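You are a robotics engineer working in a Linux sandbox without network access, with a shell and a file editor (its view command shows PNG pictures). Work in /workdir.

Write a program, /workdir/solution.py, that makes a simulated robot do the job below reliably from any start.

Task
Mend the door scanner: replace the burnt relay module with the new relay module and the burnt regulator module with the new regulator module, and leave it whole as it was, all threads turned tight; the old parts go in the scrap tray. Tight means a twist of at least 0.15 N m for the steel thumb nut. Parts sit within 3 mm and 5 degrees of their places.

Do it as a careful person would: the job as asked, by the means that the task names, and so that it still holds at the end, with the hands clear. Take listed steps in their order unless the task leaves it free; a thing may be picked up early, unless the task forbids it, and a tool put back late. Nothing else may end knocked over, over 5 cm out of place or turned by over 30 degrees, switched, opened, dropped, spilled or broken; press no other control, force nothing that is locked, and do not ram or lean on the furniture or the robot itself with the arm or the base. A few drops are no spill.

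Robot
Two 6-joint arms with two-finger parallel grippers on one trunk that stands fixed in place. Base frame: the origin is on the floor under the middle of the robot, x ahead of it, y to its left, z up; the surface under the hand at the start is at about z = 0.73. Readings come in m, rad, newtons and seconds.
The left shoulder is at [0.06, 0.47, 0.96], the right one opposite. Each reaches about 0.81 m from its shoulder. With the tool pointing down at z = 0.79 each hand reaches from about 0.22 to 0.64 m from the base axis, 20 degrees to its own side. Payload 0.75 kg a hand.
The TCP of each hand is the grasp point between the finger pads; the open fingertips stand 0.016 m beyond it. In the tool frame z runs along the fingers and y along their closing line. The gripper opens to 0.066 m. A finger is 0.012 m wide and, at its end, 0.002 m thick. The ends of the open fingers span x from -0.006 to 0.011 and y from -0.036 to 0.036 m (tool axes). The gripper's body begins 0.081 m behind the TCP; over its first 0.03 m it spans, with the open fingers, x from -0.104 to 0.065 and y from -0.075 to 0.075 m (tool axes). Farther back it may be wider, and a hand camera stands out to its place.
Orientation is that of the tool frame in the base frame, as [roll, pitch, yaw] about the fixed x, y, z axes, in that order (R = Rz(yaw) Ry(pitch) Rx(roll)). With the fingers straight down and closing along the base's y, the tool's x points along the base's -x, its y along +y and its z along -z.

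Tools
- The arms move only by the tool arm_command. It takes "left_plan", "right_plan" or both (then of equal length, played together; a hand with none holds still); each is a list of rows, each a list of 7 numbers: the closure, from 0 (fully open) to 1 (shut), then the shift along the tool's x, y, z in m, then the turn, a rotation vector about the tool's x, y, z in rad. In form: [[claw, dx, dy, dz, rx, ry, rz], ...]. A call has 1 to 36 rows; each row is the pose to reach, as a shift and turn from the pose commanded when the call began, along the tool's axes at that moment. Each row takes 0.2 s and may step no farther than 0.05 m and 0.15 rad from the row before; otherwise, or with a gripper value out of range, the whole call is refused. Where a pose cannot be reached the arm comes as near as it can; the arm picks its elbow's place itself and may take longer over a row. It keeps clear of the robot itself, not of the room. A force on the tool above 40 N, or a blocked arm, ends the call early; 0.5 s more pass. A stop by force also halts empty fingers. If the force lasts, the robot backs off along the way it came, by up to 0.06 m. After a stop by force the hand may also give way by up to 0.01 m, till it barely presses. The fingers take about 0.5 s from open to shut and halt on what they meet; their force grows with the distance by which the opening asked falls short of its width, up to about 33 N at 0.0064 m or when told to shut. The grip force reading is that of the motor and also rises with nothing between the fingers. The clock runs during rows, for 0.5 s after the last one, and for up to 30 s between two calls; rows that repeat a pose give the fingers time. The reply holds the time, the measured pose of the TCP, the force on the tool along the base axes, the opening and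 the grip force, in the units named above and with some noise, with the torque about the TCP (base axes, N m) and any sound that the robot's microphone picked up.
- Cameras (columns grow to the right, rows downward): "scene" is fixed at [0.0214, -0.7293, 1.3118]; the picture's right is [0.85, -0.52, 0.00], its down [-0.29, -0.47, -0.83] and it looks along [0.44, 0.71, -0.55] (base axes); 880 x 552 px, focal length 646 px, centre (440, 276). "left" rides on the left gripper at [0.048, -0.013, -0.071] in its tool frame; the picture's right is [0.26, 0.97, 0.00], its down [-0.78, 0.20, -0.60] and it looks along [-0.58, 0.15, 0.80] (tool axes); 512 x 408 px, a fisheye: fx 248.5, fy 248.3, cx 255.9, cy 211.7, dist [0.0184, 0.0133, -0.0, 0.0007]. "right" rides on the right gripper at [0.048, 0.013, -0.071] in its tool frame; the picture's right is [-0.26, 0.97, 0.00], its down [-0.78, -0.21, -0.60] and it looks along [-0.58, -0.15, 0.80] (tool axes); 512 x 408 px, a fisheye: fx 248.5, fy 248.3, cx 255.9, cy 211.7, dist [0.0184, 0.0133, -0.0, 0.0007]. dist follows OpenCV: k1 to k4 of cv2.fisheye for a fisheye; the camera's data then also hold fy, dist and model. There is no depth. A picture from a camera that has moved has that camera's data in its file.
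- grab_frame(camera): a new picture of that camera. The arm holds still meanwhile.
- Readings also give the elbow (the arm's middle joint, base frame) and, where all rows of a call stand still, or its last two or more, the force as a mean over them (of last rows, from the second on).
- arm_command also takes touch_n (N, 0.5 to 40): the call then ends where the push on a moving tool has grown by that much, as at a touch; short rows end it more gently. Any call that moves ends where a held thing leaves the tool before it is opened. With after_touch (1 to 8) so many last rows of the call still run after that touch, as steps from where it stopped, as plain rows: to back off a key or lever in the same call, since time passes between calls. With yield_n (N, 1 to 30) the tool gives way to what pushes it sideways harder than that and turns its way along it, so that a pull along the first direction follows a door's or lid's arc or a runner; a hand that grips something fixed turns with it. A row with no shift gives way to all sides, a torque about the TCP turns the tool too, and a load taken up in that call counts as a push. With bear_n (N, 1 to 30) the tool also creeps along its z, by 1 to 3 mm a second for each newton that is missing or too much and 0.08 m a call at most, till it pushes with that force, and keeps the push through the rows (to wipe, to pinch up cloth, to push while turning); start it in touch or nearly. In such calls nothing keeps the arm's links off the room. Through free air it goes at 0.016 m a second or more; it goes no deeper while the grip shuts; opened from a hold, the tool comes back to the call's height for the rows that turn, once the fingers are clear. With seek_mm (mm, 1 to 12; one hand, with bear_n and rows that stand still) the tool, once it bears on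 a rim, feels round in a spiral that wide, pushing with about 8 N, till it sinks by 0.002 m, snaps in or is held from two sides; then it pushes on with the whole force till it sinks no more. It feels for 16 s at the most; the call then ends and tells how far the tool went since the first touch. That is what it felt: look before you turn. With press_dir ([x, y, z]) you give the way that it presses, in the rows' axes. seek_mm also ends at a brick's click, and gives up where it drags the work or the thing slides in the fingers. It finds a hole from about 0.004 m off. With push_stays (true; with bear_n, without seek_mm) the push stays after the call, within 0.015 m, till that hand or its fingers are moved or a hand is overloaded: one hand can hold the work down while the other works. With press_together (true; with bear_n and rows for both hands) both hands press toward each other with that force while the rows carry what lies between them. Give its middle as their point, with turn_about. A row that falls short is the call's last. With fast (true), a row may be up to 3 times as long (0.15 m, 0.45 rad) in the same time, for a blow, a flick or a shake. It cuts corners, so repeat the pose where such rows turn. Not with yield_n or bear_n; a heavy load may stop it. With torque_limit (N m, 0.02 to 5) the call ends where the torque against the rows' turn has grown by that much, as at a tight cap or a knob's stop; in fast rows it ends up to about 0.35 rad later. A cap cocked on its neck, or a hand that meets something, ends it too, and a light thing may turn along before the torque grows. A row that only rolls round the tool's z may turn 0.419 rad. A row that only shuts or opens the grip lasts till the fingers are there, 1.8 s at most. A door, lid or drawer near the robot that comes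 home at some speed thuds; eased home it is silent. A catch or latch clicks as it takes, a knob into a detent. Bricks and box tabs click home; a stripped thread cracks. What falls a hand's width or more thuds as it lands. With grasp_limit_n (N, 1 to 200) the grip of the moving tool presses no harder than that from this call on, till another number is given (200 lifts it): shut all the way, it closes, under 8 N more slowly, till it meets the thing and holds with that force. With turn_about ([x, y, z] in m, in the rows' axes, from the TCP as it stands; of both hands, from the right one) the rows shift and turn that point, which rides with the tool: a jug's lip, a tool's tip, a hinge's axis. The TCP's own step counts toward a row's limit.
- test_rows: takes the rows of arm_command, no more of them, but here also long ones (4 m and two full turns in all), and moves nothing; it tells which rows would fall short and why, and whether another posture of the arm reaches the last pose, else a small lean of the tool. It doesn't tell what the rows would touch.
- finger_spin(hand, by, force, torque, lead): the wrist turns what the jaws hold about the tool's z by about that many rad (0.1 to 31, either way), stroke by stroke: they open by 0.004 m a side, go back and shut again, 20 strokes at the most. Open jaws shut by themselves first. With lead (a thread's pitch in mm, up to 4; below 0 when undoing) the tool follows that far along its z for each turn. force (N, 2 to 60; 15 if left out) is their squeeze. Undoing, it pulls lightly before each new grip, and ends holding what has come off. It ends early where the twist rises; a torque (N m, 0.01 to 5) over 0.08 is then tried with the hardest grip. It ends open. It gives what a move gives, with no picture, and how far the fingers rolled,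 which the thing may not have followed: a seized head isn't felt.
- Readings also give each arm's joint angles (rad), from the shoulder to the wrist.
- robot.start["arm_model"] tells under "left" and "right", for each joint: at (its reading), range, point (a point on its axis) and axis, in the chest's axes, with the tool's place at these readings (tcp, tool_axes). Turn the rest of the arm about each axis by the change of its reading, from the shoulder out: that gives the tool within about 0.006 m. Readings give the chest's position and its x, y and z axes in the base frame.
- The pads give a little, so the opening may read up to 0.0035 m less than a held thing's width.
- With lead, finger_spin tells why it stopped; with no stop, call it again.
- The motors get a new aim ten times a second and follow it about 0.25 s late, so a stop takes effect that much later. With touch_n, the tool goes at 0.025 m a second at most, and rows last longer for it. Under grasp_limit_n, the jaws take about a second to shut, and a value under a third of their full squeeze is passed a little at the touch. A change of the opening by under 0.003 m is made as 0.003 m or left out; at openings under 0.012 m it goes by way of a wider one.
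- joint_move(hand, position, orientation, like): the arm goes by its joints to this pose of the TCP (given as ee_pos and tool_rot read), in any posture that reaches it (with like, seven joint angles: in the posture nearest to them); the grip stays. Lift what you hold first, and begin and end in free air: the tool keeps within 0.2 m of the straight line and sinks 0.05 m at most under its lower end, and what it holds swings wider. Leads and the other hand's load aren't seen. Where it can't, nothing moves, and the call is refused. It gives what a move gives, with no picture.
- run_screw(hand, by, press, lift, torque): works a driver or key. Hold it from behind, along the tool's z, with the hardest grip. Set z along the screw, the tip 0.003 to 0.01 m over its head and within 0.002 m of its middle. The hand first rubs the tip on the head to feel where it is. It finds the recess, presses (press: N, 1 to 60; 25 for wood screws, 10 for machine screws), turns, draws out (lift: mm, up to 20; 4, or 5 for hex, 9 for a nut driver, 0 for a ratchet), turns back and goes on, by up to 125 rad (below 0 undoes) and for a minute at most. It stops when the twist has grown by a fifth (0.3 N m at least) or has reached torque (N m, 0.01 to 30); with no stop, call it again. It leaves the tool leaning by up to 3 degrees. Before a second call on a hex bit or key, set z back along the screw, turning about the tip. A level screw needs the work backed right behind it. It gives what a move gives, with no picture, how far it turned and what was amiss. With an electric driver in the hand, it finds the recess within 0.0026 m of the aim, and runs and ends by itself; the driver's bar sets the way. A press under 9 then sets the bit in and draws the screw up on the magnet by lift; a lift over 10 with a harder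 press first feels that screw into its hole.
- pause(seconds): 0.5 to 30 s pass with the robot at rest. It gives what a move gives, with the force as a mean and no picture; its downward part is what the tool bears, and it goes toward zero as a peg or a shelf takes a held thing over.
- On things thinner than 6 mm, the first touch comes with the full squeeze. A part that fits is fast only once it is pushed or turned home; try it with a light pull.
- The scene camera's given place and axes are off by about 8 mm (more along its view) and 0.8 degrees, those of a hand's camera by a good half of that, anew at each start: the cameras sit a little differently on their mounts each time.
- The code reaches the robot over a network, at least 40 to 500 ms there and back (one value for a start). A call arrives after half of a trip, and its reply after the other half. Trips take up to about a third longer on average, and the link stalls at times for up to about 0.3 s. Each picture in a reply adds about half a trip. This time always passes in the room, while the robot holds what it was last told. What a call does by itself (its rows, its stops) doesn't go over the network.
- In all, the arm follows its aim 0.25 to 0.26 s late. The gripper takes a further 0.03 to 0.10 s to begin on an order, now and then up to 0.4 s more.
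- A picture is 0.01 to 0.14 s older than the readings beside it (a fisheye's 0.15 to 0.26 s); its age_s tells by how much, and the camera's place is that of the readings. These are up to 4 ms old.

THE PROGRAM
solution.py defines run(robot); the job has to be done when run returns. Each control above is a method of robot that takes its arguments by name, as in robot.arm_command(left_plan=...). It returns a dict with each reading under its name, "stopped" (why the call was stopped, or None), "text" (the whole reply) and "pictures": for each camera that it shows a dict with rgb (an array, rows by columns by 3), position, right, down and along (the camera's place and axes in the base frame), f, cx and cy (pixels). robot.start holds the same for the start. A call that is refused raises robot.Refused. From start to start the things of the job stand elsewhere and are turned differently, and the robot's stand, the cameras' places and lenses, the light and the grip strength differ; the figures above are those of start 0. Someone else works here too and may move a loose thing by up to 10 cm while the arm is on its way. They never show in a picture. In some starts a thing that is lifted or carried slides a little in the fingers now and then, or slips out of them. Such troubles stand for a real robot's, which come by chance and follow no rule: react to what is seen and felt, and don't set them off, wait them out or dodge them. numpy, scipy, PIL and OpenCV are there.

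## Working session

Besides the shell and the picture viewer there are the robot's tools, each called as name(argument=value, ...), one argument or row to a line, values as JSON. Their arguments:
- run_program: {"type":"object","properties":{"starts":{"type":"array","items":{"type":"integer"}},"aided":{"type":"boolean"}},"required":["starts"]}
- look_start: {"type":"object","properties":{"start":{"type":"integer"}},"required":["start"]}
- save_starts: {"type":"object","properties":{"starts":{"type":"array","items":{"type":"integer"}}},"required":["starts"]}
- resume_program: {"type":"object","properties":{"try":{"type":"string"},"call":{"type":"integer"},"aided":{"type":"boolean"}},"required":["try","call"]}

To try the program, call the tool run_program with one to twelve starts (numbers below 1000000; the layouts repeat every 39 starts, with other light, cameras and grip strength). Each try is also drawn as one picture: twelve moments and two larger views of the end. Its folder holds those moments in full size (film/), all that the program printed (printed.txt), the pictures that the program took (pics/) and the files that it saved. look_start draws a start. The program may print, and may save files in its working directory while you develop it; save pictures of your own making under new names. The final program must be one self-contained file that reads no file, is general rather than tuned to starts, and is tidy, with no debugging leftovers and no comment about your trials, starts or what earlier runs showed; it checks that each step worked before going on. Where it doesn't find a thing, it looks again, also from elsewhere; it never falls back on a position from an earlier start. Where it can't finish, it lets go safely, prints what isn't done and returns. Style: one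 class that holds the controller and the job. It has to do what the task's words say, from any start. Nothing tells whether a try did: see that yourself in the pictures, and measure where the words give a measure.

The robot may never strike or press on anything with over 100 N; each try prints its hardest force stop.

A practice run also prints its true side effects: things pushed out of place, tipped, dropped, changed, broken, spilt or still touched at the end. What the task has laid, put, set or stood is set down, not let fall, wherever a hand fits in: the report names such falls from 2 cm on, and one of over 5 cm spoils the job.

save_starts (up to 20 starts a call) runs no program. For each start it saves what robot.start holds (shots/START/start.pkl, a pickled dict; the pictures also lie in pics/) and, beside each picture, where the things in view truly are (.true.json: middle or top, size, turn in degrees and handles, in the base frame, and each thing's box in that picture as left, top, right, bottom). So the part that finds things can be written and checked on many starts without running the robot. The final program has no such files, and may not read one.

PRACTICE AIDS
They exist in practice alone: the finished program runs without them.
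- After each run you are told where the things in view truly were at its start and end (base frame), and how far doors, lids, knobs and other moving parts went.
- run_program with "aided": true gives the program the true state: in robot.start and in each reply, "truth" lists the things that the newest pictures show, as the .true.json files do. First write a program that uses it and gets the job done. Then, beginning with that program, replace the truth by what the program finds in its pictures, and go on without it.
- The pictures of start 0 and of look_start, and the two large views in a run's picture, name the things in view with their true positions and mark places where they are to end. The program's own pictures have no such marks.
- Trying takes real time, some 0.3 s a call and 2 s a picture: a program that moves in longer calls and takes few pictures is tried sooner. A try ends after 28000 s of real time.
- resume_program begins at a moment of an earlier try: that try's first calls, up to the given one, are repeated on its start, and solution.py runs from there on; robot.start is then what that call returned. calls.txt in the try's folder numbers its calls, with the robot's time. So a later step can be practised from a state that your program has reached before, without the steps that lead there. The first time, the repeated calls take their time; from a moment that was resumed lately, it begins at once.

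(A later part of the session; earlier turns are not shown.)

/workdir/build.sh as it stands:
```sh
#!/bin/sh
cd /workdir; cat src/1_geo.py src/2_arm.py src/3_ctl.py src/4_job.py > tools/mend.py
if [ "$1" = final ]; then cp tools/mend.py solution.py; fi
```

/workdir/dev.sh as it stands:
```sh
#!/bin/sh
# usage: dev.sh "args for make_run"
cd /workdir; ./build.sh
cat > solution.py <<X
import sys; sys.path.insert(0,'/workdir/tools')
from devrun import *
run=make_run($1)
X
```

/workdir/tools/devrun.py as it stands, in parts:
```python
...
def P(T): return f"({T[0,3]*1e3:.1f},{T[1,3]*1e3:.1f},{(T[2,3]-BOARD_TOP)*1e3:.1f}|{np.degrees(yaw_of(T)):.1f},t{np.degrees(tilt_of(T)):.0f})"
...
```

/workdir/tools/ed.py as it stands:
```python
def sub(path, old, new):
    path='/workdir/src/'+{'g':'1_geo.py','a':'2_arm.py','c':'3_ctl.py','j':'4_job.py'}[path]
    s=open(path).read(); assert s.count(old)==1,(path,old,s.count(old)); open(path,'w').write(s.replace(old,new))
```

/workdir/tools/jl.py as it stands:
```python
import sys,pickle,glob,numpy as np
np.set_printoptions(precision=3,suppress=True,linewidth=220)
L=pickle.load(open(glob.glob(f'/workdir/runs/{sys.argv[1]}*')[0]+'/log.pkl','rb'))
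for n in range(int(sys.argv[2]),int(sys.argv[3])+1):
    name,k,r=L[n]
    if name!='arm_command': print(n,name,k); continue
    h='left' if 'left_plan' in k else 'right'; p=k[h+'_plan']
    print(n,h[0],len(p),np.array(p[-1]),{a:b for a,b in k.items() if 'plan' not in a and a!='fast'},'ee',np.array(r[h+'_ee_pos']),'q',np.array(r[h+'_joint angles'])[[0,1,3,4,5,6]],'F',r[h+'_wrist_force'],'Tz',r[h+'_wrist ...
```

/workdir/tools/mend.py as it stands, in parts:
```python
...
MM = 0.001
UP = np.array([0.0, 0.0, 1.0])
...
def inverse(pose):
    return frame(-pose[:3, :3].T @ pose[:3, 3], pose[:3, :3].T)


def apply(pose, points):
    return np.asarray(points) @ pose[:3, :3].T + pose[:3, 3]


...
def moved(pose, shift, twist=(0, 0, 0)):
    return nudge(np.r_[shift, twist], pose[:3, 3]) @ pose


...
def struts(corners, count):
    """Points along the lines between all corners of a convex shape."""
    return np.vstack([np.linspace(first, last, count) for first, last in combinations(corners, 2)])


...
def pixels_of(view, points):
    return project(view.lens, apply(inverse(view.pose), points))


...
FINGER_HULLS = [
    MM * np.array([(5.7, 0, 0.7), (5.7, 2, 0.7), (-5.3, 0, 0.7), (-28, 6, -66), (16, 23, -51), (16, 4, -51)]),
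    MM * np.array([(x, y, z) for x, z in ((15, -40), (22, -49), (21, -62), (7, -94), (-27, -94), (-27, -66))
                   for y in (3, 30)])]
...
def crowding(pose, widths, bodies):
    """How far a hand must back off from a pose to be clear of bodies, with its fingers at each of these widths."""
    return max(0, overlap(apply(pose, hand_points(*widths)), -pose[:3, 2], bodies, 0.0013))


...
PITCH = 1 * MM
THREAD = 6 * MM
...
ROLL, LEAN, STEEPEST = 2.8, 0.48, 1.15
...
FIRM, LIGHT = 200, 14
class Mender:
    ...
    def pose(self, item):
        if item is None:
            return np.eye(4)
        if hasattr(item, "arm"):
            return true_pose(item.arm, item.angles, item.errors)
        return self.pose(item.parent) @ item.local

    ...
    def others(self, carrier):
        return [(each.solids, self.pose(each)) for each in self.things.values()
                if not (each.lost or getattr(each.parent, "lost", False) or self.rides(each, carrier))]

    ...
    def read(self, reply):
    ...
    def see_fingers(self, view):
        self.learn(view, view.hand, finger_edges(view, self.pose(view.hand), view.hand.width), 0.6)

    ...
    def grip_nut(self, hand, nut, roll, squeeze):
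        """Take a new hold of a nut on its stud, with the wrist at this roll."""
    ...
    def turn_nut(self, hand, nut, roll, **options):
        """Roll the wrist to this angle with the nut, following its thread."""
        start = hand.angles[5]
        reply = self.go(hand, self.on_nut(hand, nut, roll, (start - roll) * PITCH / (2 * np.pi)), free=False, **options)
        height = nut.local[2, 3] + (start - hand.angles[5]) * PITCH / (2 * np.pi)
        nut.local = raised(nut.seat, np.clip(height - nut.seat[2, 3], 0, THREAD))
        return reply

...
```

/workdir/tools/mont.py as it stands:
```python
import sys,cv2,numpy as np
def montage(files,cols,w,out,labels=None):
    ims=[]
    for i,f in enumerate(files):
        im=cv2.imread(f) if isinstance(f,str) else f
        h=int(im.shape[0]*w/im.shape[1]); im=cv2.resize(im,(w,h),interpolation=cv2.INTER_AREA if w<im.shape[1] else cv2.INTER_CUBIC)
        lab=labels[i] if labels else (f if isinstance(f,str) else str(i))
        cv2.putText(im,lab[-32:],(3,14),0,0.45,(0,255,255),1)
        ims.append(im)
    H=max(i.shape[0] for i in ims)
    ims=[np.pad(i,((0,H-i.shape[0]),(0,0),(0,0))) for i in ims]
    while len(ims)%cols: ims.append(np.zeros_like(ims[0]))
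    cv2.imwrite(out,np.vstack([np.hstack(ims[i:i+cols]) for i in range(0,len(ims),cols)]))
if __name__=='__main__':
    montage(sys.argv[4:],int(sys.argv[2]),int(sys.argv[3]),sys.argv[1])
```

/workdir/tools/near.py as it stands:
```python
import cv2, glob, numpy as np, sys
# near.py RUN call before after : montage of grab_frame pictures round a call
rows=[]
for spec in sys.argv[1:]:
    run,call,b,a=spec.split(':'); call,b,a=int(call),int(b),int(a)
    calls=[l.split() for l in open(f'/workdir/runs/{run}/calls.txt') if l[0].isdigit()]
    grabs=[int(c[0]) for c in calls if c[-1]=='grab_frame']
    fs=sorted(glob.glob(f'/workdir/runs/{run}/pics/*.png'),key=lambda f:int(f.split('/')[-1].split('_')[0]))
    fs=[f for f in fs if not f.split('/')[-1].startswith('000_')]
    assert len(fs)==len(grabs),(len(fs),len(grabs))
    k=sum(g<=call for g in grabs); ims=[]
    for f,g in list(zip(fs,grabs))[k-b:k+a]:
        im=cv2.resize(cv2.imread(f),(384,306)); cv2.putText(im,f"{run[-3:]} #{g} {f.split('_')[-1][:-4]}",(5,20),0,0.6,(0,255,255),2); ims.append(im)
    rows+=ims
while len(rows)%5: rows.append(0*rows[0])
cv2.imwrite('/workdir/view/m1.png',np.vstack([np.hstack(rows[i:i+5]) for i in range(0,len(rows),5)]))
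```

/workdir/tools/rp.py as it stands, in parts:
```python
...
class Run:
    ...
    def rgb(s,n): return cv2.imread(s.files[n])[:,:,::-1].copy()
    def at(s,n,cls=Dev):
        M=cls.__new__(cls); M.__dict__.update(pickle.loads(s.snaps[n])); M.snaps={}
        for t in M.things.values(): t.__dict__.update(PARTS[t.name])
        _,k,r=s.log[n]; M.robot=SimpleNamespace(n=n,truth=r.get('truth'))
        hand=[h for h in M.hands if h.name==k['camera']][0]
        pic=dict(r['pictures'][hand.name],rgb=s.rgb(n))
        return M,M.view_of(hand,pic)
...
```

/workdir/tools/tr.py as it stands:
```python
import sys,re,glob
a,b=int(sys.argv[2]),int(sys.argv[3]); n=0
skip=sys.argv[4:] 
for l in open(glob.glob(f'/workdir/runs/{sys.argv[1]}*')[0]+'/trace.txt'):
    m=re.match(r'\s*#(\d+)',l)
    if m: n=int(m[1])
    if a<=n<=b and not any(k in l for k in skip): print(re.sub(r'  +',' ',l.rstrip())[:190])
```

```bash
cd /workdir/tools && cat > /tmp/e4.py <<'E'
from ed import sub
sub('j','''    def take_off_nut(self, nut):
        if nut.parent is None:
            return
''','''    def unscrew(self, hand, nut):
        """Break a nut loose and turn it till it is past the end of its thread."""
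        self.grip_nut(hand, nut, ROLL, FIRM)
        self.turn_nut(hand, nut, ROLL - 0.8, sweep=0.06)
        self.turn_nut(hand, nut, -ROLL)
        while turns_on(nut) > 0.1:
            self.grip_nut(hand, nut, ROLL, LIGHT)
            self.turn_nut(hand, nut, -ROLL)
        self.grip_nut(hand, nut, ROLL, FIRM)
        self.turn_nut(hand, nut, 0)

    def take_off_nut(self, nut):
        """Unscrew a nut and lay it aside. One that merely lies on its stud would jam if turned, so it is just lifted."""
        if nut.parent is None:
            return
''')
sub('j','''        self.grip_nut(hand, nut, ROLL, FIRM)
        self.turn_nut(hand, nut, ROLL - 0.8, sweep=0.06)
        self.turn_nut(hand, nut, -ROLL)
        while nut.local[2, 3] < nut.seat[2, 3] + THREAD - 0.1 * PITCH:
            self.grip_nut(hand, nut, ROLL, LIGHT)
            self.turn_nut(hand, nut, -ROLL)
        self.grip_nut(hand, nut, ROLL, FIRM)
        self.turn_nut(hand, nut, 0)
        on_stud''','''        if turns_on(nut) > 0.1:
            self.unscrew(hand, nut)
        else:
            self.grip_nut(hand, nut, 0, FIRM)
        on_stud''')
sub('j','''        while nut.local[2, 3] > nut.seat[2, 3] + 1.1 * PITCH:''','''        while turns_on(nut) < THREAD / PITCH - 1.1:''')
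sub('a','''TIGHT = 0.15

''','''TIGHT = 0.15


def turns_on(nut):
    return (nut.seat[2, 3] + THREAD - nut.local[2, 3]) / PITCH

''')
E
../py /tmp/e4.py && cd .. && ./build.sh && awk 'length>120' tools/mend.py; ./py tools/tr.py 063_start137 520 600 | cut -c1-220
```

```text
        """Unscrew a nut and lay it aside. One that merely lies on its stud would jam if turned, so it is just lifted."""
#521 match scanner 0.57 (370.7,-3.8,0.5|1.6,t0) err[-1.1 -0.8 0.5] dyaw 1.5 tilt 0
#521 set_down right burnt regulator (337.3,-449.4,4.0|1.3,t0)
#522 INJECT drop burnt regulator at (367.8,-31.7,80.5|1.9,t1) row 1 of 10
Trouble: the burnt regulator was DROPPED
#524 free_hands
#524 lose burnt regulator
#525 grip r 18 () -> 17.9
#527 grip l 57 () -> 57.2
#537 look_over right [ 362. -104. 837.] 0.17 0
#539 guesses burnt regulator 13.4s 0.57(325.7,-51.0,-0.4|-88.8,t2) 0.54(325.7,-51.1,-0.5|90.9,t2) 0.44(197.5,-54.4,2.6|-179.7,t0) 0.43(190.3,-54.5,23.6|-108.6,t180)
#539 inspect burnt regulator (325.7,-51.0,-0.4|-88.8,t2)
#539 look_over right [325. -51. 752.] 0.068 -0.497
#541 look_over right [325. -51. 752.] 0.068 1.903
#543 guesses burnt regulator 8.0s 0.46(326.4,-51.1,-2.4|-89.9,t2) 0.44(326.2,-62.8,27.3|-145.9,t73) 0.38(325.3,-50.3,-3.7|90.0,t3) 0.35(324.5,-63.2,25.3|29.4,t73)
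#543 trial 0.30 0.14 r0.62 r0.39 misfit 3.3 (325.3,-50.9,-3.1|-90.1,t2)
#543 trial 0.30 0.13 r0.62 r0.37 misfit 7.1 (326.3,-61.8,25.3|-144.0,t73)
#543 trial 0.32 0.09 r0.48 r0.36 misfit 5.2 (325.4,-49.9,-4.5|90.1,t4)
#543 trial 0.20 0.14 r0.53 r0.35 misfit 7.0 (324.4,-63.1,24.7|28.0,t72)
#543 guesses burnt regulator 9.1s 0.25(354.7,1.3,54.2|-138.2,t174) 0.24(354.1,5.4,52.4|5.8,t130) 0.23(354.1,-9.7,37.8|-1.0,t31) 0.23(355.2,-8.7,42.4|178.6,t33)
#543 trial 0.29 0.03 r0.07 r0.18 misfit 10.9 (354.6,1.2,54.2|-131.7,t173)
#543 trial 0.18 0.19 r0.07 r0.29 misfit 7.2 (354.1,5.4,52.4|5.8,t130)
#543 trial 0.16 0.32 r0.05 r0.25 misfit 12.8 (359.4,-9.1,40.7|-4.9,t27)
#543 trial 0.15 0.26 r0.13 r0.30 misfit 9.0 (357.0,-10.2,38.4|180.0,t33)
#543 inspected burnt regulator False (362.5,-103.9,84.0|1.7,t1) None err[ 36.4 -57.6 81. ] dyaw 97.7 tilt 113
#543 look_over right [ 362. -104. 837.] 0.17 2
#546 guesses burnt regulator 14.3s 0.37(190.5,-63.9,24.6|-126.1,t179) 0.35(186.2,-64.4,0.3|94.6,t0) 0.33(194.0,-262.2,24.9|109.0,t179) 0.32(190.5,-63.9,24.6|35.4,t179)
#546 look_over right [ 362. -104. 837.] 0.17 -2
#549 guesses burnt regulator 15.1s 0.43(325.5,-46.3,24.3|-76.0,t178) 0.43(209.1,-301.9,2.2|0.1,t1) 0.41(318.4,-46.5,-1.7|-90.7,t0) 0.41(321.3,-34.7,14.6|-89.9,t94)
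#549 inspect burnt regulator (325.5,-46.3,24.3|-76.0,t178)
#549 look_over right [326. -46. 753.] 0.071 -0.422
#551 look_over right [326. -46. 753.] 0.071 1.978
#553 guesses burnt regulator 9.0s 0.42(324.0,-44.4,7.6|88.3,t45) 0.40(325.0,-50.3,-4.9|-87.7,t5) 0.39(323.9,-41.7,11.0|-90.7,t47) 0.39(324.2,-44.9,22.0|-14.4,t79)
#553 trial 0.23 0.08 r0.69 r0.37 misfit 0.0 (324.8,-44.5,9.0|89.0,t46)
#553 trial 0.30 0.13 r0.54 r0.30 misfit 7.5 (325.6,-51.0,-6.2|-89.3,t6)
#553 trial 0.26 0.07 r0.63 r0.37 misfit 0.7 (325.8,-42.0,12.3|-90.3,t46)
#553 trial 0.35 0.26 r0.51 r0.36 misfit 9.9 (326.7,-41.7,9.0|-14.1,t78)
#553 guesses burnt regulator 9.5s 0.31(324.3,-54.4,0.6|-150.9,t1) 0.31(323.0,-55.1,0.5|31.6,t1) 0.22(359.2,1.7,49.8|114.4,t180) 0.21(356.5,3.8,42.1|-178.7,t28)
#553 trial 0.13 0.12 r0.51 r0.49 misfit 0.0 (324.3,-54.4,0.6|-150.9,t1)
#553 trial 0.18 0.14 r0.51 r0.47 misfit 0.0 (323.0,-55.1,0.5|31.6,t1)
#553 trial 0.27 0.15 r0.05 r0.15 misfit 0.0 (359.3,1.7,49.5|108.5,t179)
#553 trial 0.29 0.10 r0.01 r0.17 misfit 16.6 (357.0,4.6,39.7|-179.6,t30)
#553 inspected burnt regulator False (362.5,-103.9,84.0|1.7,t1) None err[ 36.4 -57.6 81. ] dyaw 97.7 tilt 113
#553 look_over left [380. 160.] 0.17 0
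#557 guesses burnt regulator 11.4s 0.44(198.6,74.1,0.4|0.0,t1) 0.43(198.4,74.7,-1.6|179.5,t0) 0.39(187.0,72.7,13.1|-164.8,t94) 0.38(199.6,-46.5,2.7|0.6,t1)
#557 inspect burnt regulator (198.6,74.1,0.4|0.0,t1)
#557 look_over left [199. 74. 753.] 0.068 -2.049
#560 look_over left [199. 74. 753.] 0.068 0.351
#562 guesses burnt regulator 7.7s 0.48(182.1,30.9,-1.4|79.8,t2) 0.39(191.4,19.2,-0.2|0.8,t1) 0.39(196.4,24.0,9.9|-0.2,t28) 0.39(181.7,31.7,-1.1|-90.5,t2)
#562 trial 0.35 0.14 r0.61 r-0.13 misfit 7.7 (182.0,30.9,-2.4|79.5,t3)
#562 trial 0.35 0.08 r0.51 r0.13 misfit 10.1 (191.1,19.8,-0.7|1.3,t2)
#562 trial 0.29 0.00 r0.52 r0.14 misfit 13.1 (195.9,23.9,10.4|-2.0,t27)
#562 trial 0.30 0.11 r0.56 r-0.18 misfit 9.2 (181.7,31.1,-1.1|-89.9,t2)
#562 guesses burnt regulator 8.0s 0.46(184.3,94.9,21.0|91.7,t72) 0.43(184.1,94.9,20.5|-88.2,t72) 0.38(190.8,85.0,3.6|-178.3,t0) 0.38(187.9,62.1,11.0|132.4,t48)
#562 trial 0.45 0.19 r-0.02 r0.48 misfit 14.2 (184.3,94.9,21.0|91.8,t72)
#562 trial 0.41 0.11 r-0.07 r0.40 misfit 13.9 (184.1,95.0,20.7|-88.5,t72)
#562 trial 0.31 0.16 r0.35 r0.47 misfit 12.8 (190.3,84.6,2.2|-179.0,t1)
#562 trial 0.30 0.07 r-0.06 r0.49 misfit 19.0 (189.2,63.0,13.0|132.0,t49)
#562 inspected burnt regulator False (362.5,-103.9,84.0|1.7,t1) None err[ 36.4 -57.6 81. ] dyaw 97.7 tilt 113
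#562 look_over right [ 380. -160.] 0.17 0
#565 guesses burnt regulator 10.9s 0.49(326.6,-48.2,21.5|-133.7,t180) 0.48(326.3,-47.8,22.5|62.6,t179) 0.40(318.2,-53.7,-2.3|14.3,t2) 0.36(318.6,-53.7,-1.1|-164.5,t0)
#565 inspect burnt regulator (326.6,-48.2,21.5|-133.7,t180)
#565 look_over right [327. -48. 751.] 0.067 -2.181
#568 look_over right [327. -48. 751.] 0.067 0.219
#570 guesses burnt regulator 8.8s 0.21(371.1,10.2,35.3|-0.4,t26) 0.20(371.0,10.3,35.4|179.8,t28) 0.19(278.2,-75.5,50.0|86.1,t163) 0.16(375.3,5.7,52.5|6.3,t139)
#570 trial 0.45 0.06 r0.04 r0.01 misfit 4.7 (371.0,11.4,33.2|-0.4,t25)
#570 trial 0.40 0.14 r0.00 r0.06 misfit 7.3 (371.0,10.4,35.1|179.8,t28)
#570 trial 0.15 0.15 r0.17 r0.01 misfit 0.0 (278.2,-75.5,50.0|86.1,t163)
#570 trial 0.18 0.18 r0.05 r0.08 misfit 0.0 (375.3,5.7,52.5|6.3,t139)
#570 guesses burnt regulator 9.2s 0.40(312.0,-64.6,7.5|25.3,t49) 0.36(323.9,-60.1,-1.5|30.2,t1) 0.36(316.5,-55.3,11.3|-166.8,t29) 0.35(317.0,-56.1,9.4|13.7,t30)
#570 trial 0.24 0.16 r0.39 r0.58 misfit 1.9 (312.9,-64.8,6.1|20.4,t53)
#570 trial 0.19 0.23 r0.43 r0.57 misfit 2.8 (322.7,-53.6,-2.0|31.4,t2)
#570 trial 0.21 0.09 r0.10 r0.50 misfit 3.4 (316.1,-55.2,12.5|-166.6,t29)
#570 trial 0.20 0.09 r0.22 r0.56 misfit 1.7 (317.0,-56.8,11.0|14.2,t31)
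#570 inspected burnt regulator False (362.5,-103.9,84.0|1.7,t1) None err[ 36.4 -57.6 81. ] dyaw 97.7 tilt 113
#570 look_over left [360. 340.] 0.17 0
#573 guesses burnt regulator 11.6s 0.31(277.3,490.9,24.5|-82.2,t180) 0.30(277.0,489.6,20.3|2.5,t179) 0.29(284.9,464.9,21.3|90.4,t91) 0.28(276.7,495.2,0.9|-178.9,t0)
#573 look_over right [ 360. -340.] 0.17 0
#576 guesses burnt regulator 12.1s 0.28(359.5,-357.0,29.5|91.2,t1) 0.27(359.8,-357.2,30.0|-88.9,t2) 0.26(301.4,-459.1,28.8|-179.9,t0) 0.24(301.3,-454.9,52.0|-9.6,t179)
#576 look_over left [500. 200.] 0.17 0
#579 guesses burnt regulator 15.5s 0.31(607.2,59.9,79.1|139.0,t179) 0.29(599.9,59.7,71.4|134.9,t95) 0.22(607.0,59.0,84.4|-94.4,t179) 0.21(599.9,59.9,72.0|-44.8,t94)
#579 look_over right [ 500. -200.] 0.17 0
#582 guesses burnt regulator 14.6s 0.35(489.7,-154.0,61.2|-90.0,t2) 0.34(489.8,-154.1,61.2|89.8,t1) 0.20(371.6,-32.2,21.6|1.9,t1) 0.20(389.0,-47.4,77.0|-87.0,t95)
#582 look_over left [280. 100.] 0.17 0
#585 guesses burnt regulator 11.3s 0.41(179.9,87.9,0.4|0.7,t0) 0.39(181.8,88.3,24.4|34.4,t179) 0.38(179.8,87.9,0.2|-179.3,t0) 0.37(182.1,88.2,24.6|71.1,t180)
#585 inspect burnt regulator (179.9,87.9,0.4|0.7,t0)
#585 look_over left [180. 88. 753.] 0.068 -1.614
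#587 look_over left [180. 88. 753.] 0.068 0.786
#589 guesses burnt regulator 8.5s 0.23(165.6,97.1,7.0|-179.2,t45) 0.21(192.0,98.3,21.4|-23.0,t179) 0.21(165.3,95.5,6.0|1.1,t45) 0.20(192.6,98.6,19.9|125.3,t178)
#589 trial 0.10 0.11 r0.31 r-0.08 misfit 12.2 (165.6,97.1,7.0|-179.2,t45)
#589 trial 0.16 0.29 r-0.06 r0.28 misfit 16.8 (181.2,96.3,30.2|-8.6,t175)
#589 trial 0.14 0.04 r0.29 r-0.10 misfit 11.4 (165.3,95.5,6.0|1.1,t45)
#589 trial 0.17 0.22 r-0.07 r0.31 misfit 16.5 (180.6,96.4,30.1|167.7,t176)
#589 guesses burnt regulator 7.5s 0.45(191.7,97.9,-0.4|-178.8,t0) 0.41(191.9,97.4,0.2|1.1,t0) 0.38(184.8,113.7,13.4|-76.7,t44) 0.38(185.5,114.2,9.9|103.1,t45)
#589 trial 0.39 0.08 r0.23 r0.50 misfit 9.4 (191.1,97.7,-1.5|-178.5,t1)
#589 trial 0.38 0.09 r0.19 r0.48 misfit 12.3 (192.2,97.3,1.4|1.6,t1)
#589 trial 0.32 0.07 r0.02 r0.46 misfit 21.2 (185.5,113.9,15.3|-77.4,t44)
#589 trial 0.30 0.06 r-0.02 r0.46 misfit 15.9 (185.7,114.5,10.7|102.4,t46)
#589 inspected burnt regulator False (362.5,-103.9,84.0|1.7,t1) None err[ 36.4 -57.6 81. ] dyaw 97.7 tilt 113
#589 look_over right [ 280. -100.] 0.17 0
#592 guesses burnt regulator 11.7s 0.37(184.9,-87.6,0.8|-135.2,t1) 0.35(184.8,-87.6,1.3|45.0,t0) 0.31(316.9,-53.9,0.9|44.4,t0) 0.31(188.8,-91.7,24.9|17.4,t180)
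#592 look_over left [380. 160.] 0.17 2
#596 guesses burnt regulator 14.5s 0.33(201.1,111.7,1.4|0.1,t0) 0.33(195.0,379.9,1.0|0.2,t0) 0.31(203.3,55.1,2.0|0.5,t0) 0.30(197.6,129.3,15.2|106.2,t95)
#596 look_over right [ 380. -160.] 0.17 2
#600 guesses burnt regulator 13.6s 0.43(201.4,-84.7,1.9|-1.2,t0) 0.41(187.7,-92.9,-0.1|-92.4,t0) 0.38(187.6,-93.0,-0.1|87.5,t0) 0.36(198.3,-299.5,23.1|84.9,t178)
#600 inspect burnt regulator (201.4,-84.7,1.9|-1.2,t0)
#600 look_over right [201. -85. 755.] 0.07 -1.399
```

```bash
cd /workdir && ./py tools/near.py 063_start137:524:1:14
```

```text
(no output)
```

View /workdir/view/m1.png

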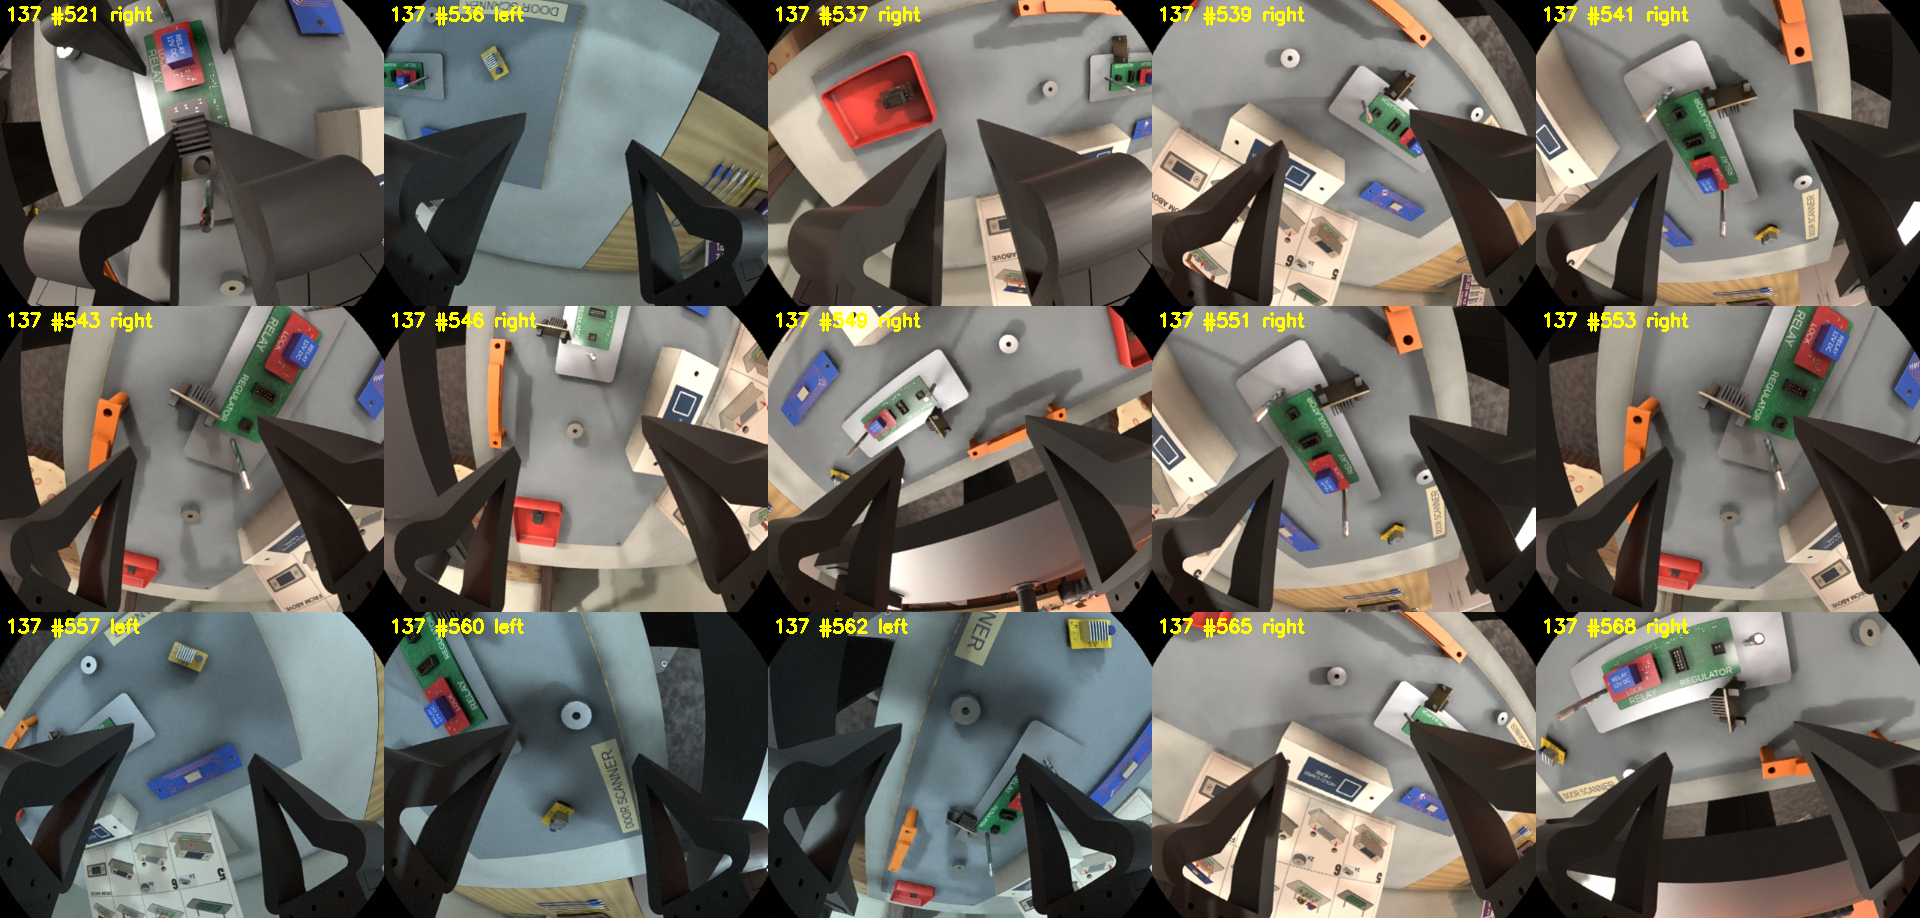

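```bash
cd /workdir && ./py tools/tr.py 063_start141 185 240 | cut -c1-220 | grep -v "trial\|guesses"; ./py tools/jl.py 063_start141 205 218 | cut -c1-200 | grep -v "test_rows\|joint_move"; ./py tools/near.py 063_start141:216:6:4
```

```text
#186 match scanner 0.58 (375.0,2.4,-0.5|0.3,t1) err[-2.9 1.1 0.5] dyaw 1.2 tilt 0
#186 set_down left left nut (361.8,171.4,0.0|-42.9,t0)
#186 INJECT drop left nut at (374.4,69.1,84.9|-50.4,t0) row 3 of 7
 #187 HEARD thud
Trouble: the left nut was DROPPED
#188 free_hands
#188 lose left nut
#189 grip l 18 () -> 18.1
#194 look_over left [361. 165. 834.] 0.17 0
#196 inspect left nut (366.7,127.6,-1.7|0.0,t0)
#196 look_over left [367. 128. 746.] 0.051 -0.829
#198 look_over left [367. 128. 746.] 0.051 1.571
#201 inspected left nut True (366.3,127.4,-0.3|-0.2,t0) None err[-3.7 1.3 -0.3] dyaw 115.8 tilt 0
#201 put_aside left nut
#205 plan left nut 176 goals 0.7s left w23 o43 grasp[0. 0. 4.] at(366.3,127.3,3.7|-120.4,t180) goal(361.8,171.4,0.0|0.0,t0) hand(361.8,171.4,4.0|0.0,t180)
#205 pick left nut
#207 see l left nut: ok 0.88 d[ 0.5 -0.4 0.2][-0. 0.4 0. ] (366.8,127.0,-0.2|-0.1,t1) err[-3.1 1. -0.2] dyaw 115.9 tilt 0
#208 settle l 1 calls miss[ 1.6 -1. 1.2][-0.4 -0.3 0.3]
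#209 see l left nut: ok 0.85 d[-0.4 -0.1 -0.1][-0.1 -0.1 -0.1] (366.5,126.9,-0.3|-0.2,t0) err[-3.5 0.9 -0.3] dyaw 115.8 tilt 0
 #216 STOPPED stopped in row 2 (left hand): the force on the tool passed its limit at 43 N (the readings are from after the stop); the commanded pose is now the measured one
Trouble: the left hand was stopped: stopped in row 2 (left hand): the force on the tool passed its limit at 43 N (the readings are from after the stop); the commanded pose is now the measure
#216 free_hands
#217 grip l 43 () -> 42.9
#223 put_aside left nut
#225 plan left nut 176 goals 0.5s left w23 o43 grasp[-0. -0.4 4. ] at(366.5,126.5,3.7|-99.1,t176) goal(361.8,171.4,0.0|0.0,t0) hand(361.8,171.0,4.0|-90.0,t175)
#225 pick left nut
#227 see l left nut: ok 0.87 d[ 0. 0.2 -0.1][-0.1 0. 0.1] (366.5,127.1,-0.3|-0.1,t0) err[-3.5 1. -0.3] dyaw 115.9 tilt 0
#233 settle l 6 calls miss[ 0.2 0.7 -0. ][-1.4 -0.6 0.1]
#234 see l left nut: ok 0.83 d[-0.3 0. 0. ][ 0.1 -0.1 -0. ] (366.3,127.1,-0.3|-0.1,t0) err[-3.7 1.1 -0.3] dyaw 115.9 tilt 0
#237 settle l 3 calls miss[-0.9 -0.2 -0.3][-0.1 -0. 0.2]
206 l 11 [ 0.344 -0.035 -0.176  0.115 -0.016  0.025  0.802] {} ee [0.372 0.125 0.821] q [0.834 0.581 1.545 0.005 1.038 0.044] F [-4.5, 4.9, 0.5] Tz 0.03 w 0.0429 
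207 grab_frame {'camera': 'left'}
208 l 5 [ 0.344  0.004  0.003  0.037  0.009  0.019 -0.006] {} ee [0.372 0.126 0.788] q [0.829 0.648 1.548 0.012 0.981 0.028] F [0.3, -0.6, 2.1] Tz -0.03 w 0.0429 
209 grab_frame {'camera': 'left'}
210 l 4 [ 0.344 -0.001  0.     0.024 -0.    -0.009 -0.009] {} ee [0.379 0.13  0.772] q [ 0.812  0.675  1.56   0.016  0.925 -0.01 ] F [-3.5, 8.4, 18.7] Tz -0.46 w 0.0426 
211 l 2 [ 0.344 -0.003 -0.005  0.001  0.014 -0.007  0.004] {} ee [0.38  0.131 0.77 ] q [ 0.808  0.681  1.557  0.023  0.927 -0.019] F [-9.5, 17.2, 22.0] Tz -0.56 w 0.0422 
212 l 2 [ 0.344 -0.    -0.004  0.002  0.009  0.001 -0.004] {} ee [0.38 0.13 0.77] q [ 0.805  0.682  1.557  0.031  0.927 -0.031] F [-8.0, 18.4, 23.2] Tz -0.61 w 0.042 
213 l 2 [ 0.344  0.003 -0.003  0.004  0.008  0.01  -0.003] {} ee [0.379 0.13  0.77 ] q [ 0.801  0.682  1.557  0.045  0.925 -0.042] F [-4.9, 17.2, 25.6] Tz -0.69 w 0.042 
214 l 2 [ 0.344 -0.003 -0.003 -0.     0.009 -0.008 -0.002] {} ee [0.38  0.13  0.769] q [ 0.799  0.684  1.557  0.052  0.922 -0.054] F [-8.4, 20.4, 28.8] Tz -0.81 w 0.0418 
215 l 2 [ 0.344  0.004 -0.002  0.004  0.005  0.009 -0.004] {} ee [0.38  0.129 0.769] q [ 0.798  0.684  1.559  0.061  0.92  -0.059] F [-6.1, 21.0, 29.8] Tz -0.75 w 0.0416 
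216 l 2 [ 0.344  0.001 -0.002  0.002  0.006  0.001 -0.002] {} ee [0.38  0.13  0.769] q [ 0.794  0.684  1.559  0.063  0.92  -0.07 ] F [-0.9, 2.5, 1.1] Tz -0.05 w 0.0429 stopped in row 2 (left hand): 
217 l 2 [ 0.344 -0.     0.    -0.     0.     0.     0.   ] {'grasp_limit_n': 200} ee [0.38  0.13  0.769] q [ 0.794  0.684  1.559  0.063  0.92  -0.066] F [-1.6, 1.6, 1.6] Tz -0.04 w 0.0429 
218 l 4 [ 0.344 -0.01  -0.012 -0.027  0.005 -0.037 -0.023] {} ee [0.378 0.121 0.784] q [ 0.808  0.661  1.541  0.065  0.948 -0.023] F [-0.5, 0.1, -3.6] Tz -0.08 w 0.0429 
```

View /workdir/view/m1.png

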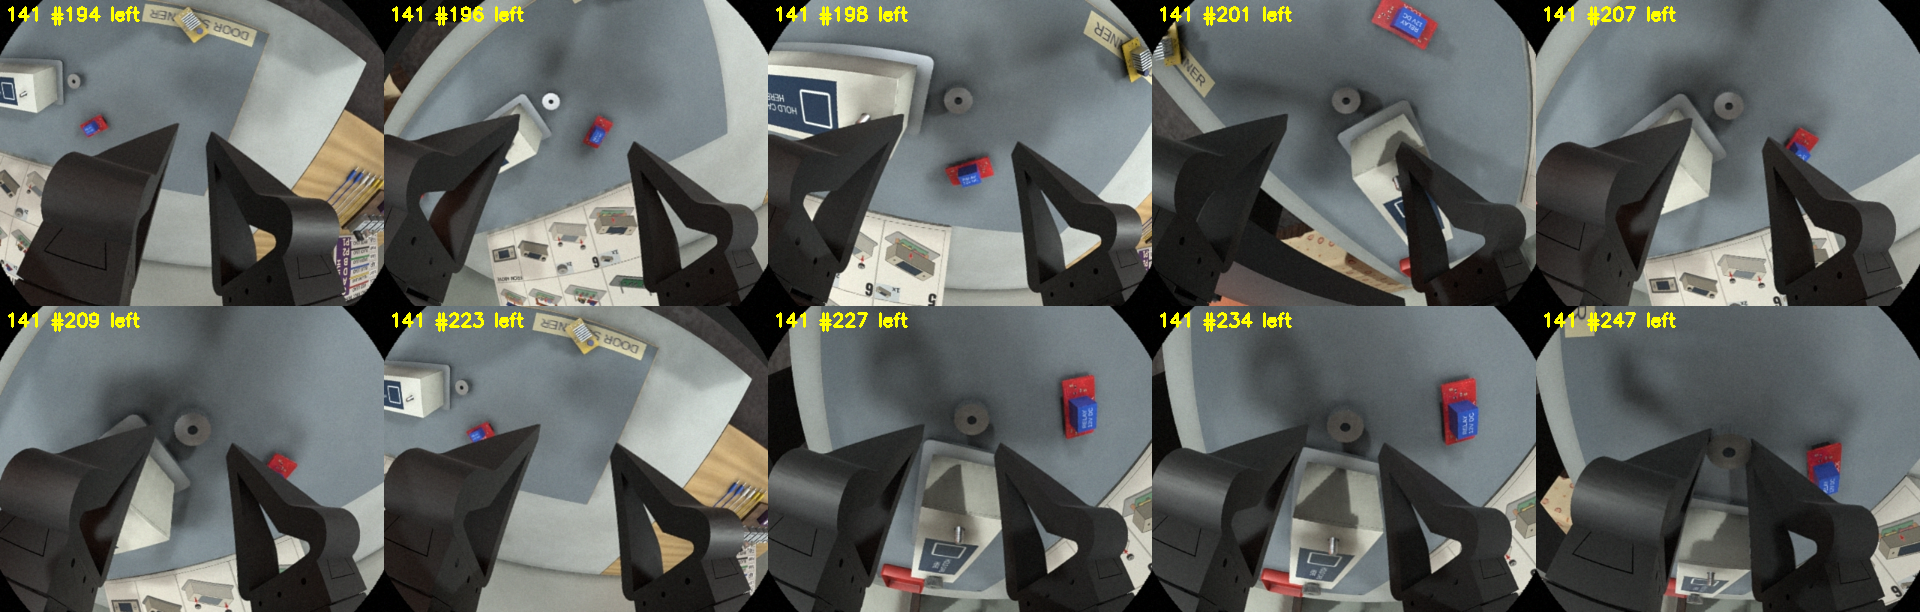

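```bash
cd /workdir && cat > /tmp/c.py <<'E'
from rp import *
R=Run('063_start141'); M,v=R.at(209,Mender); h=M.hands[0]
for n in (210,212,215):
    r=dict(R.log[n][2]); M.read(r)
    H=M.pose(h); S=M.pose(M.scanner); print(n,P(H),h.width)
    for name,p in dict(stud=(0,.066,.071),c1=(-.029,.085,.06),c2=(.029,.085,.06),mid=(0,.085,.06)).items():
        q=apply(inverse(H)@S,p)*1e3; print('  ',name,q,'out of inner face',abs(q[1])-h.width*500)
print(P(S))
# the bulge in pictures with the fingers at several widths
ims=[]
for n in (194,209,247):
    M,v=R.at(n,Mender); M.see_fingers(v); h=v.hand
    im=cv2.resize(v.rgb[:,:,::-1].astype(np.uint8),None,fx=1.5,fy=1.5); im=np.clip(im*1.8,0,255).astype(np.uint8)
    for side in(1,-1):
        for hull,c in zip(FINGER_HULLS,((0,255,0),(0,255,255))):
            pts=struts((hull+[0,h.width/2,0])*[1,side,1],2) 
            if len(hull)>6:
                pts=np.vstack([np.linspace(hull[i],hull[j],40) for i,j in [(2*k,2*k+1) for k in range(6)]+[(2*k+1,(2*k+3)%12) for k in range(6)]])
                pts=(pts+[0,h.width/2,0])*[1,side,1]
            for p in pixels_of(v,apply(M.pose(h),pts)): cv2.circle(im,tuple((p*1.5).astype(int).tolist()),1,c,-1)
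    ims.append(im)
cv2.imwrite('/workdir/view/m1.png',np.hstack(ims))
E
./py /tmp/c.py
```

```text
210 (372.5,131.8,14.6|-2.6,t180) 0.0426
   stud [-47.6 -42.3 -56.5] out of inner face 21.047373973621237
   c1 [-14.  -50.4 -45.3] out of inner face 29.076049765865687
   c2 [-53.8  -8.2 -45.6] out of inner face -13.104317771380105
   mid [-33.9 -29.3 -45.5] out of inner face 7.98586599724279
212 (372.7,132.0,12.4|75.5,t179) 0.042
   stud [-47.6 -43.2 -58.3] out of inner face 22.199057343252413
   c1 [-14.  -51.2 -46.9] out of inner face 30.222780089640572
   c2 [-53.6  -8.9 -47.9] out of inner face -12.128398502712463
   mid [-33.8 -30.  -47.4] out of inner face 9.047190793464054
215 (372.4,131.0,11.0|122.3,t178) 0.0416
   stud [-47.4 -43.5 -58.6] out of inner face 22.71466711702622
   c1 [-13.8 -51.4 -47.2] out of inner face 30.55246642036423
   c2 [-53.3  -9.  -48.9] out of inner face -11.845161793058114
   mid [-33.5 -30.2 -48. ] out of inner face 9.353652313653058
(375.1,2.0,0.0|0.2,t0)
```

View /workdir/view/m1.png

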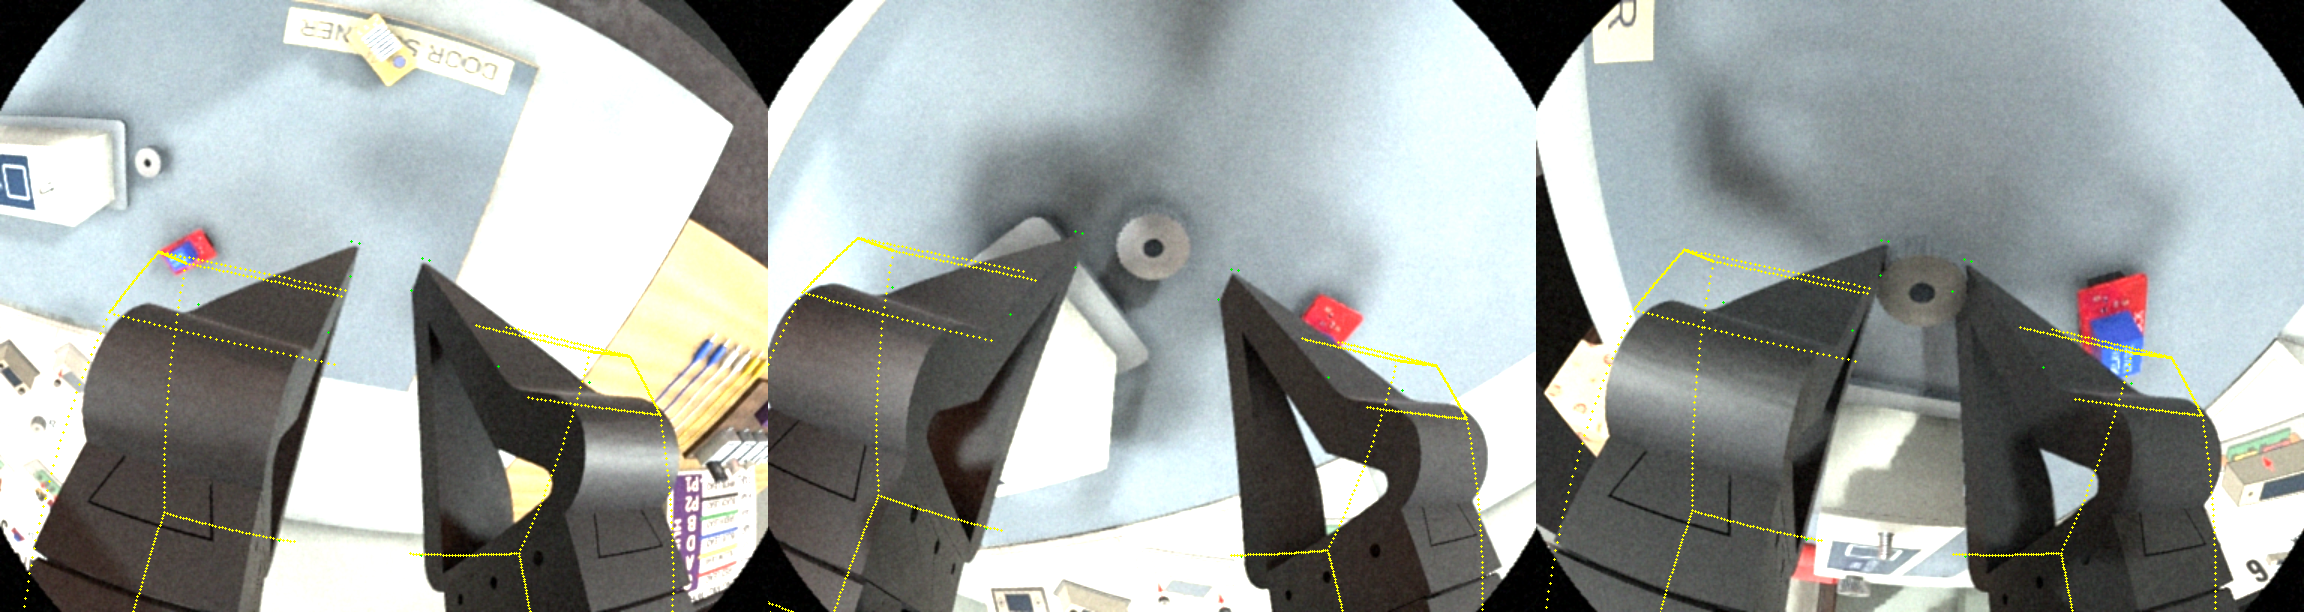

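```bash
cd /workdir/tools && cat > /tmp/e5.py <<'E'
from ed import sub
sub('a','''    MM * np.array([(5.7, 0, 0.7), (5.7, 2, 0.7), (-5.3, 0, 0.7), (-28, 6, -66), (16, 23, -51), (16, 4, -51)]),''',
'''    MM * np.array([(5.7, 0, 0.7), (5.7, 2, 0.7), (-5.3, 0, 0.7), (-28, 6, -66), (-28, 30, -66), (16, 23, -51),
                   (16, 4, -51)]),''')
sub('j','''"""Unscrew a nut and lay it aside. One that merely lies on its stud would jam if turned, so it is just lifted."""''','''"""Unscrew a nut and lay it aside. One that merely lies on its stud is just lifted: turning would jam it."""''')
E
../py /tmp/e5.py && cd .. && ./build.sh && awk 'length>120' tools/mend.py; cat > /tmp/c.py <<'E'
from rp import *
R=Run('063_start141'); ims=[]
for n in (194,209,247):
    M,v=R.at(n,Mender); im=np.clip(v.rgb[:,:,::-1]*1.6,0,255).astype(np.uint8).copy()
    cs,_=cv2.findContours(v.clear,cv2.RETR_LIST,cv2.CHAIN_APPROX_NONE); cv2.drawContours(im,cs,-1,(0,255,0),1); ims.append(im)
cv2.imwrite('/workdir/view/m1.png',np.hstack(ims))
M,v=R.at(209,Mender); h=M.hands[0]; nut=M.things['left nut']
g=M.pose(h); g=moved(g,M.pose(nut)[:3,3]+0.004*UP-g[:3,3])
print(crowding(g,(0.048,0.027),M.others(nut)))
E
./py /tmp/c.py; ./dev.sh "resume='063_start138', step=5, stop=7, snap=349, cls=Dev"; sed -n 347,350p runs/063_start138/calls.txt
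```

```text
0.025229076037237022
347 638.9 s arm_command
348 639.7 s joint_move
349 639.8 s grab_frame
350 643.0 s arm_command
```

View /workdir/view/m1.png

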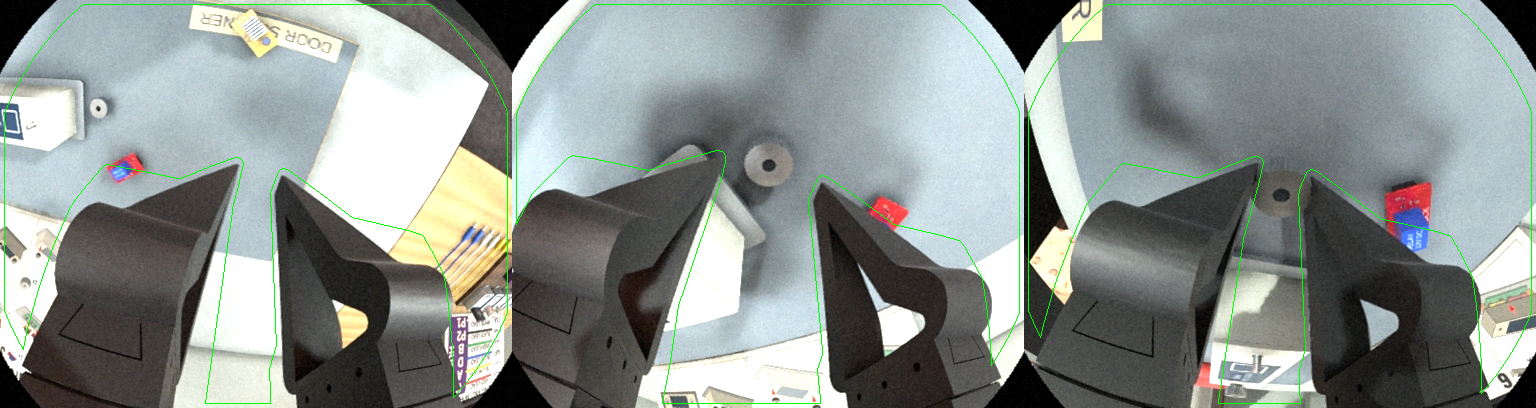

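resume_program(
  try="063_start138",
  call=348,
  aided=true,
)

```text
start 138: the program ran to its end; ended at 751 s after 57 calls; force stops 0; side effects: none; picture: runs/065_start138/film.png
truly, at the start (base frame, m): scanner cover middle [0.418, -0.015, 0.774], turned -90.0 degrees; new relay module middle [0.35, 0.069, 0.753], turned -92.0 degrees; new regulator module middle [0.343, 0.327, 0.753], turned 137.0 degrees; steel thumb nut middle [0.418, 0.051, 0.808], turned -90.0 degrees; steel thumb nut middle [0.418, -0.081, 0.808], turned -90.0 degrees; door scrap top [0.329, -0.315, 0.745], turned -90.0 degrees; scanner back plate middle [0.418, -0.015, 0.776], turned -90.0 degrees; grey project board middle [0.406, -0.015, 0.735], turned -90.0 degrees; scrap tray middle [0.329, -0.315, 0.755], turned -90.0 degrees; leaflet middle [0.682, -0.022, 0.863], turned -90.0 degrees
truly, at the end (base frame, m): module clamp middle [0.378, -0.002, 0.766], turned -89.0 degrees; coil board middle [0.378, -0.002, 0.787], turned -89.0 degrees; scanner cover middle [0.505, -0.121, 0.768], turned -89.0 degrees; new relay module middle [0.269, -0.002, 0.753], turned -88.0 degrees; new regulator module middle [0.343, 0.327, 0.753], turned 137.0 degrees; steel thumb nut middle [0.377, 0.171, 0.748], turned 157.0 degrees; steel thumb nut middle [0.273, -0.074, 0.748], turned 173.0 degrees; burnt relay module middle [0.377, 0.026, 0.763], turned -89.0 degrees; burnt regulator module middle [0.378, -0.031, 0.763], turned -89.0 degrees; door scrap top [0.329, -0.315, 0.745], turned -90.0 degrees; scrap tray middle [0.329, -0.315, 0.755], turned -90.0 degrees; grey project board middle [0.406, -0.015, 0.735], turned -90.0 degrees; scanner back plate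 middle [0.377, -0.002, 0.776], turned -89.0 degrees
SUMMARY
#405 The scanner is mended.
END calls 405 time 751.1 cpu 45.523398389
```

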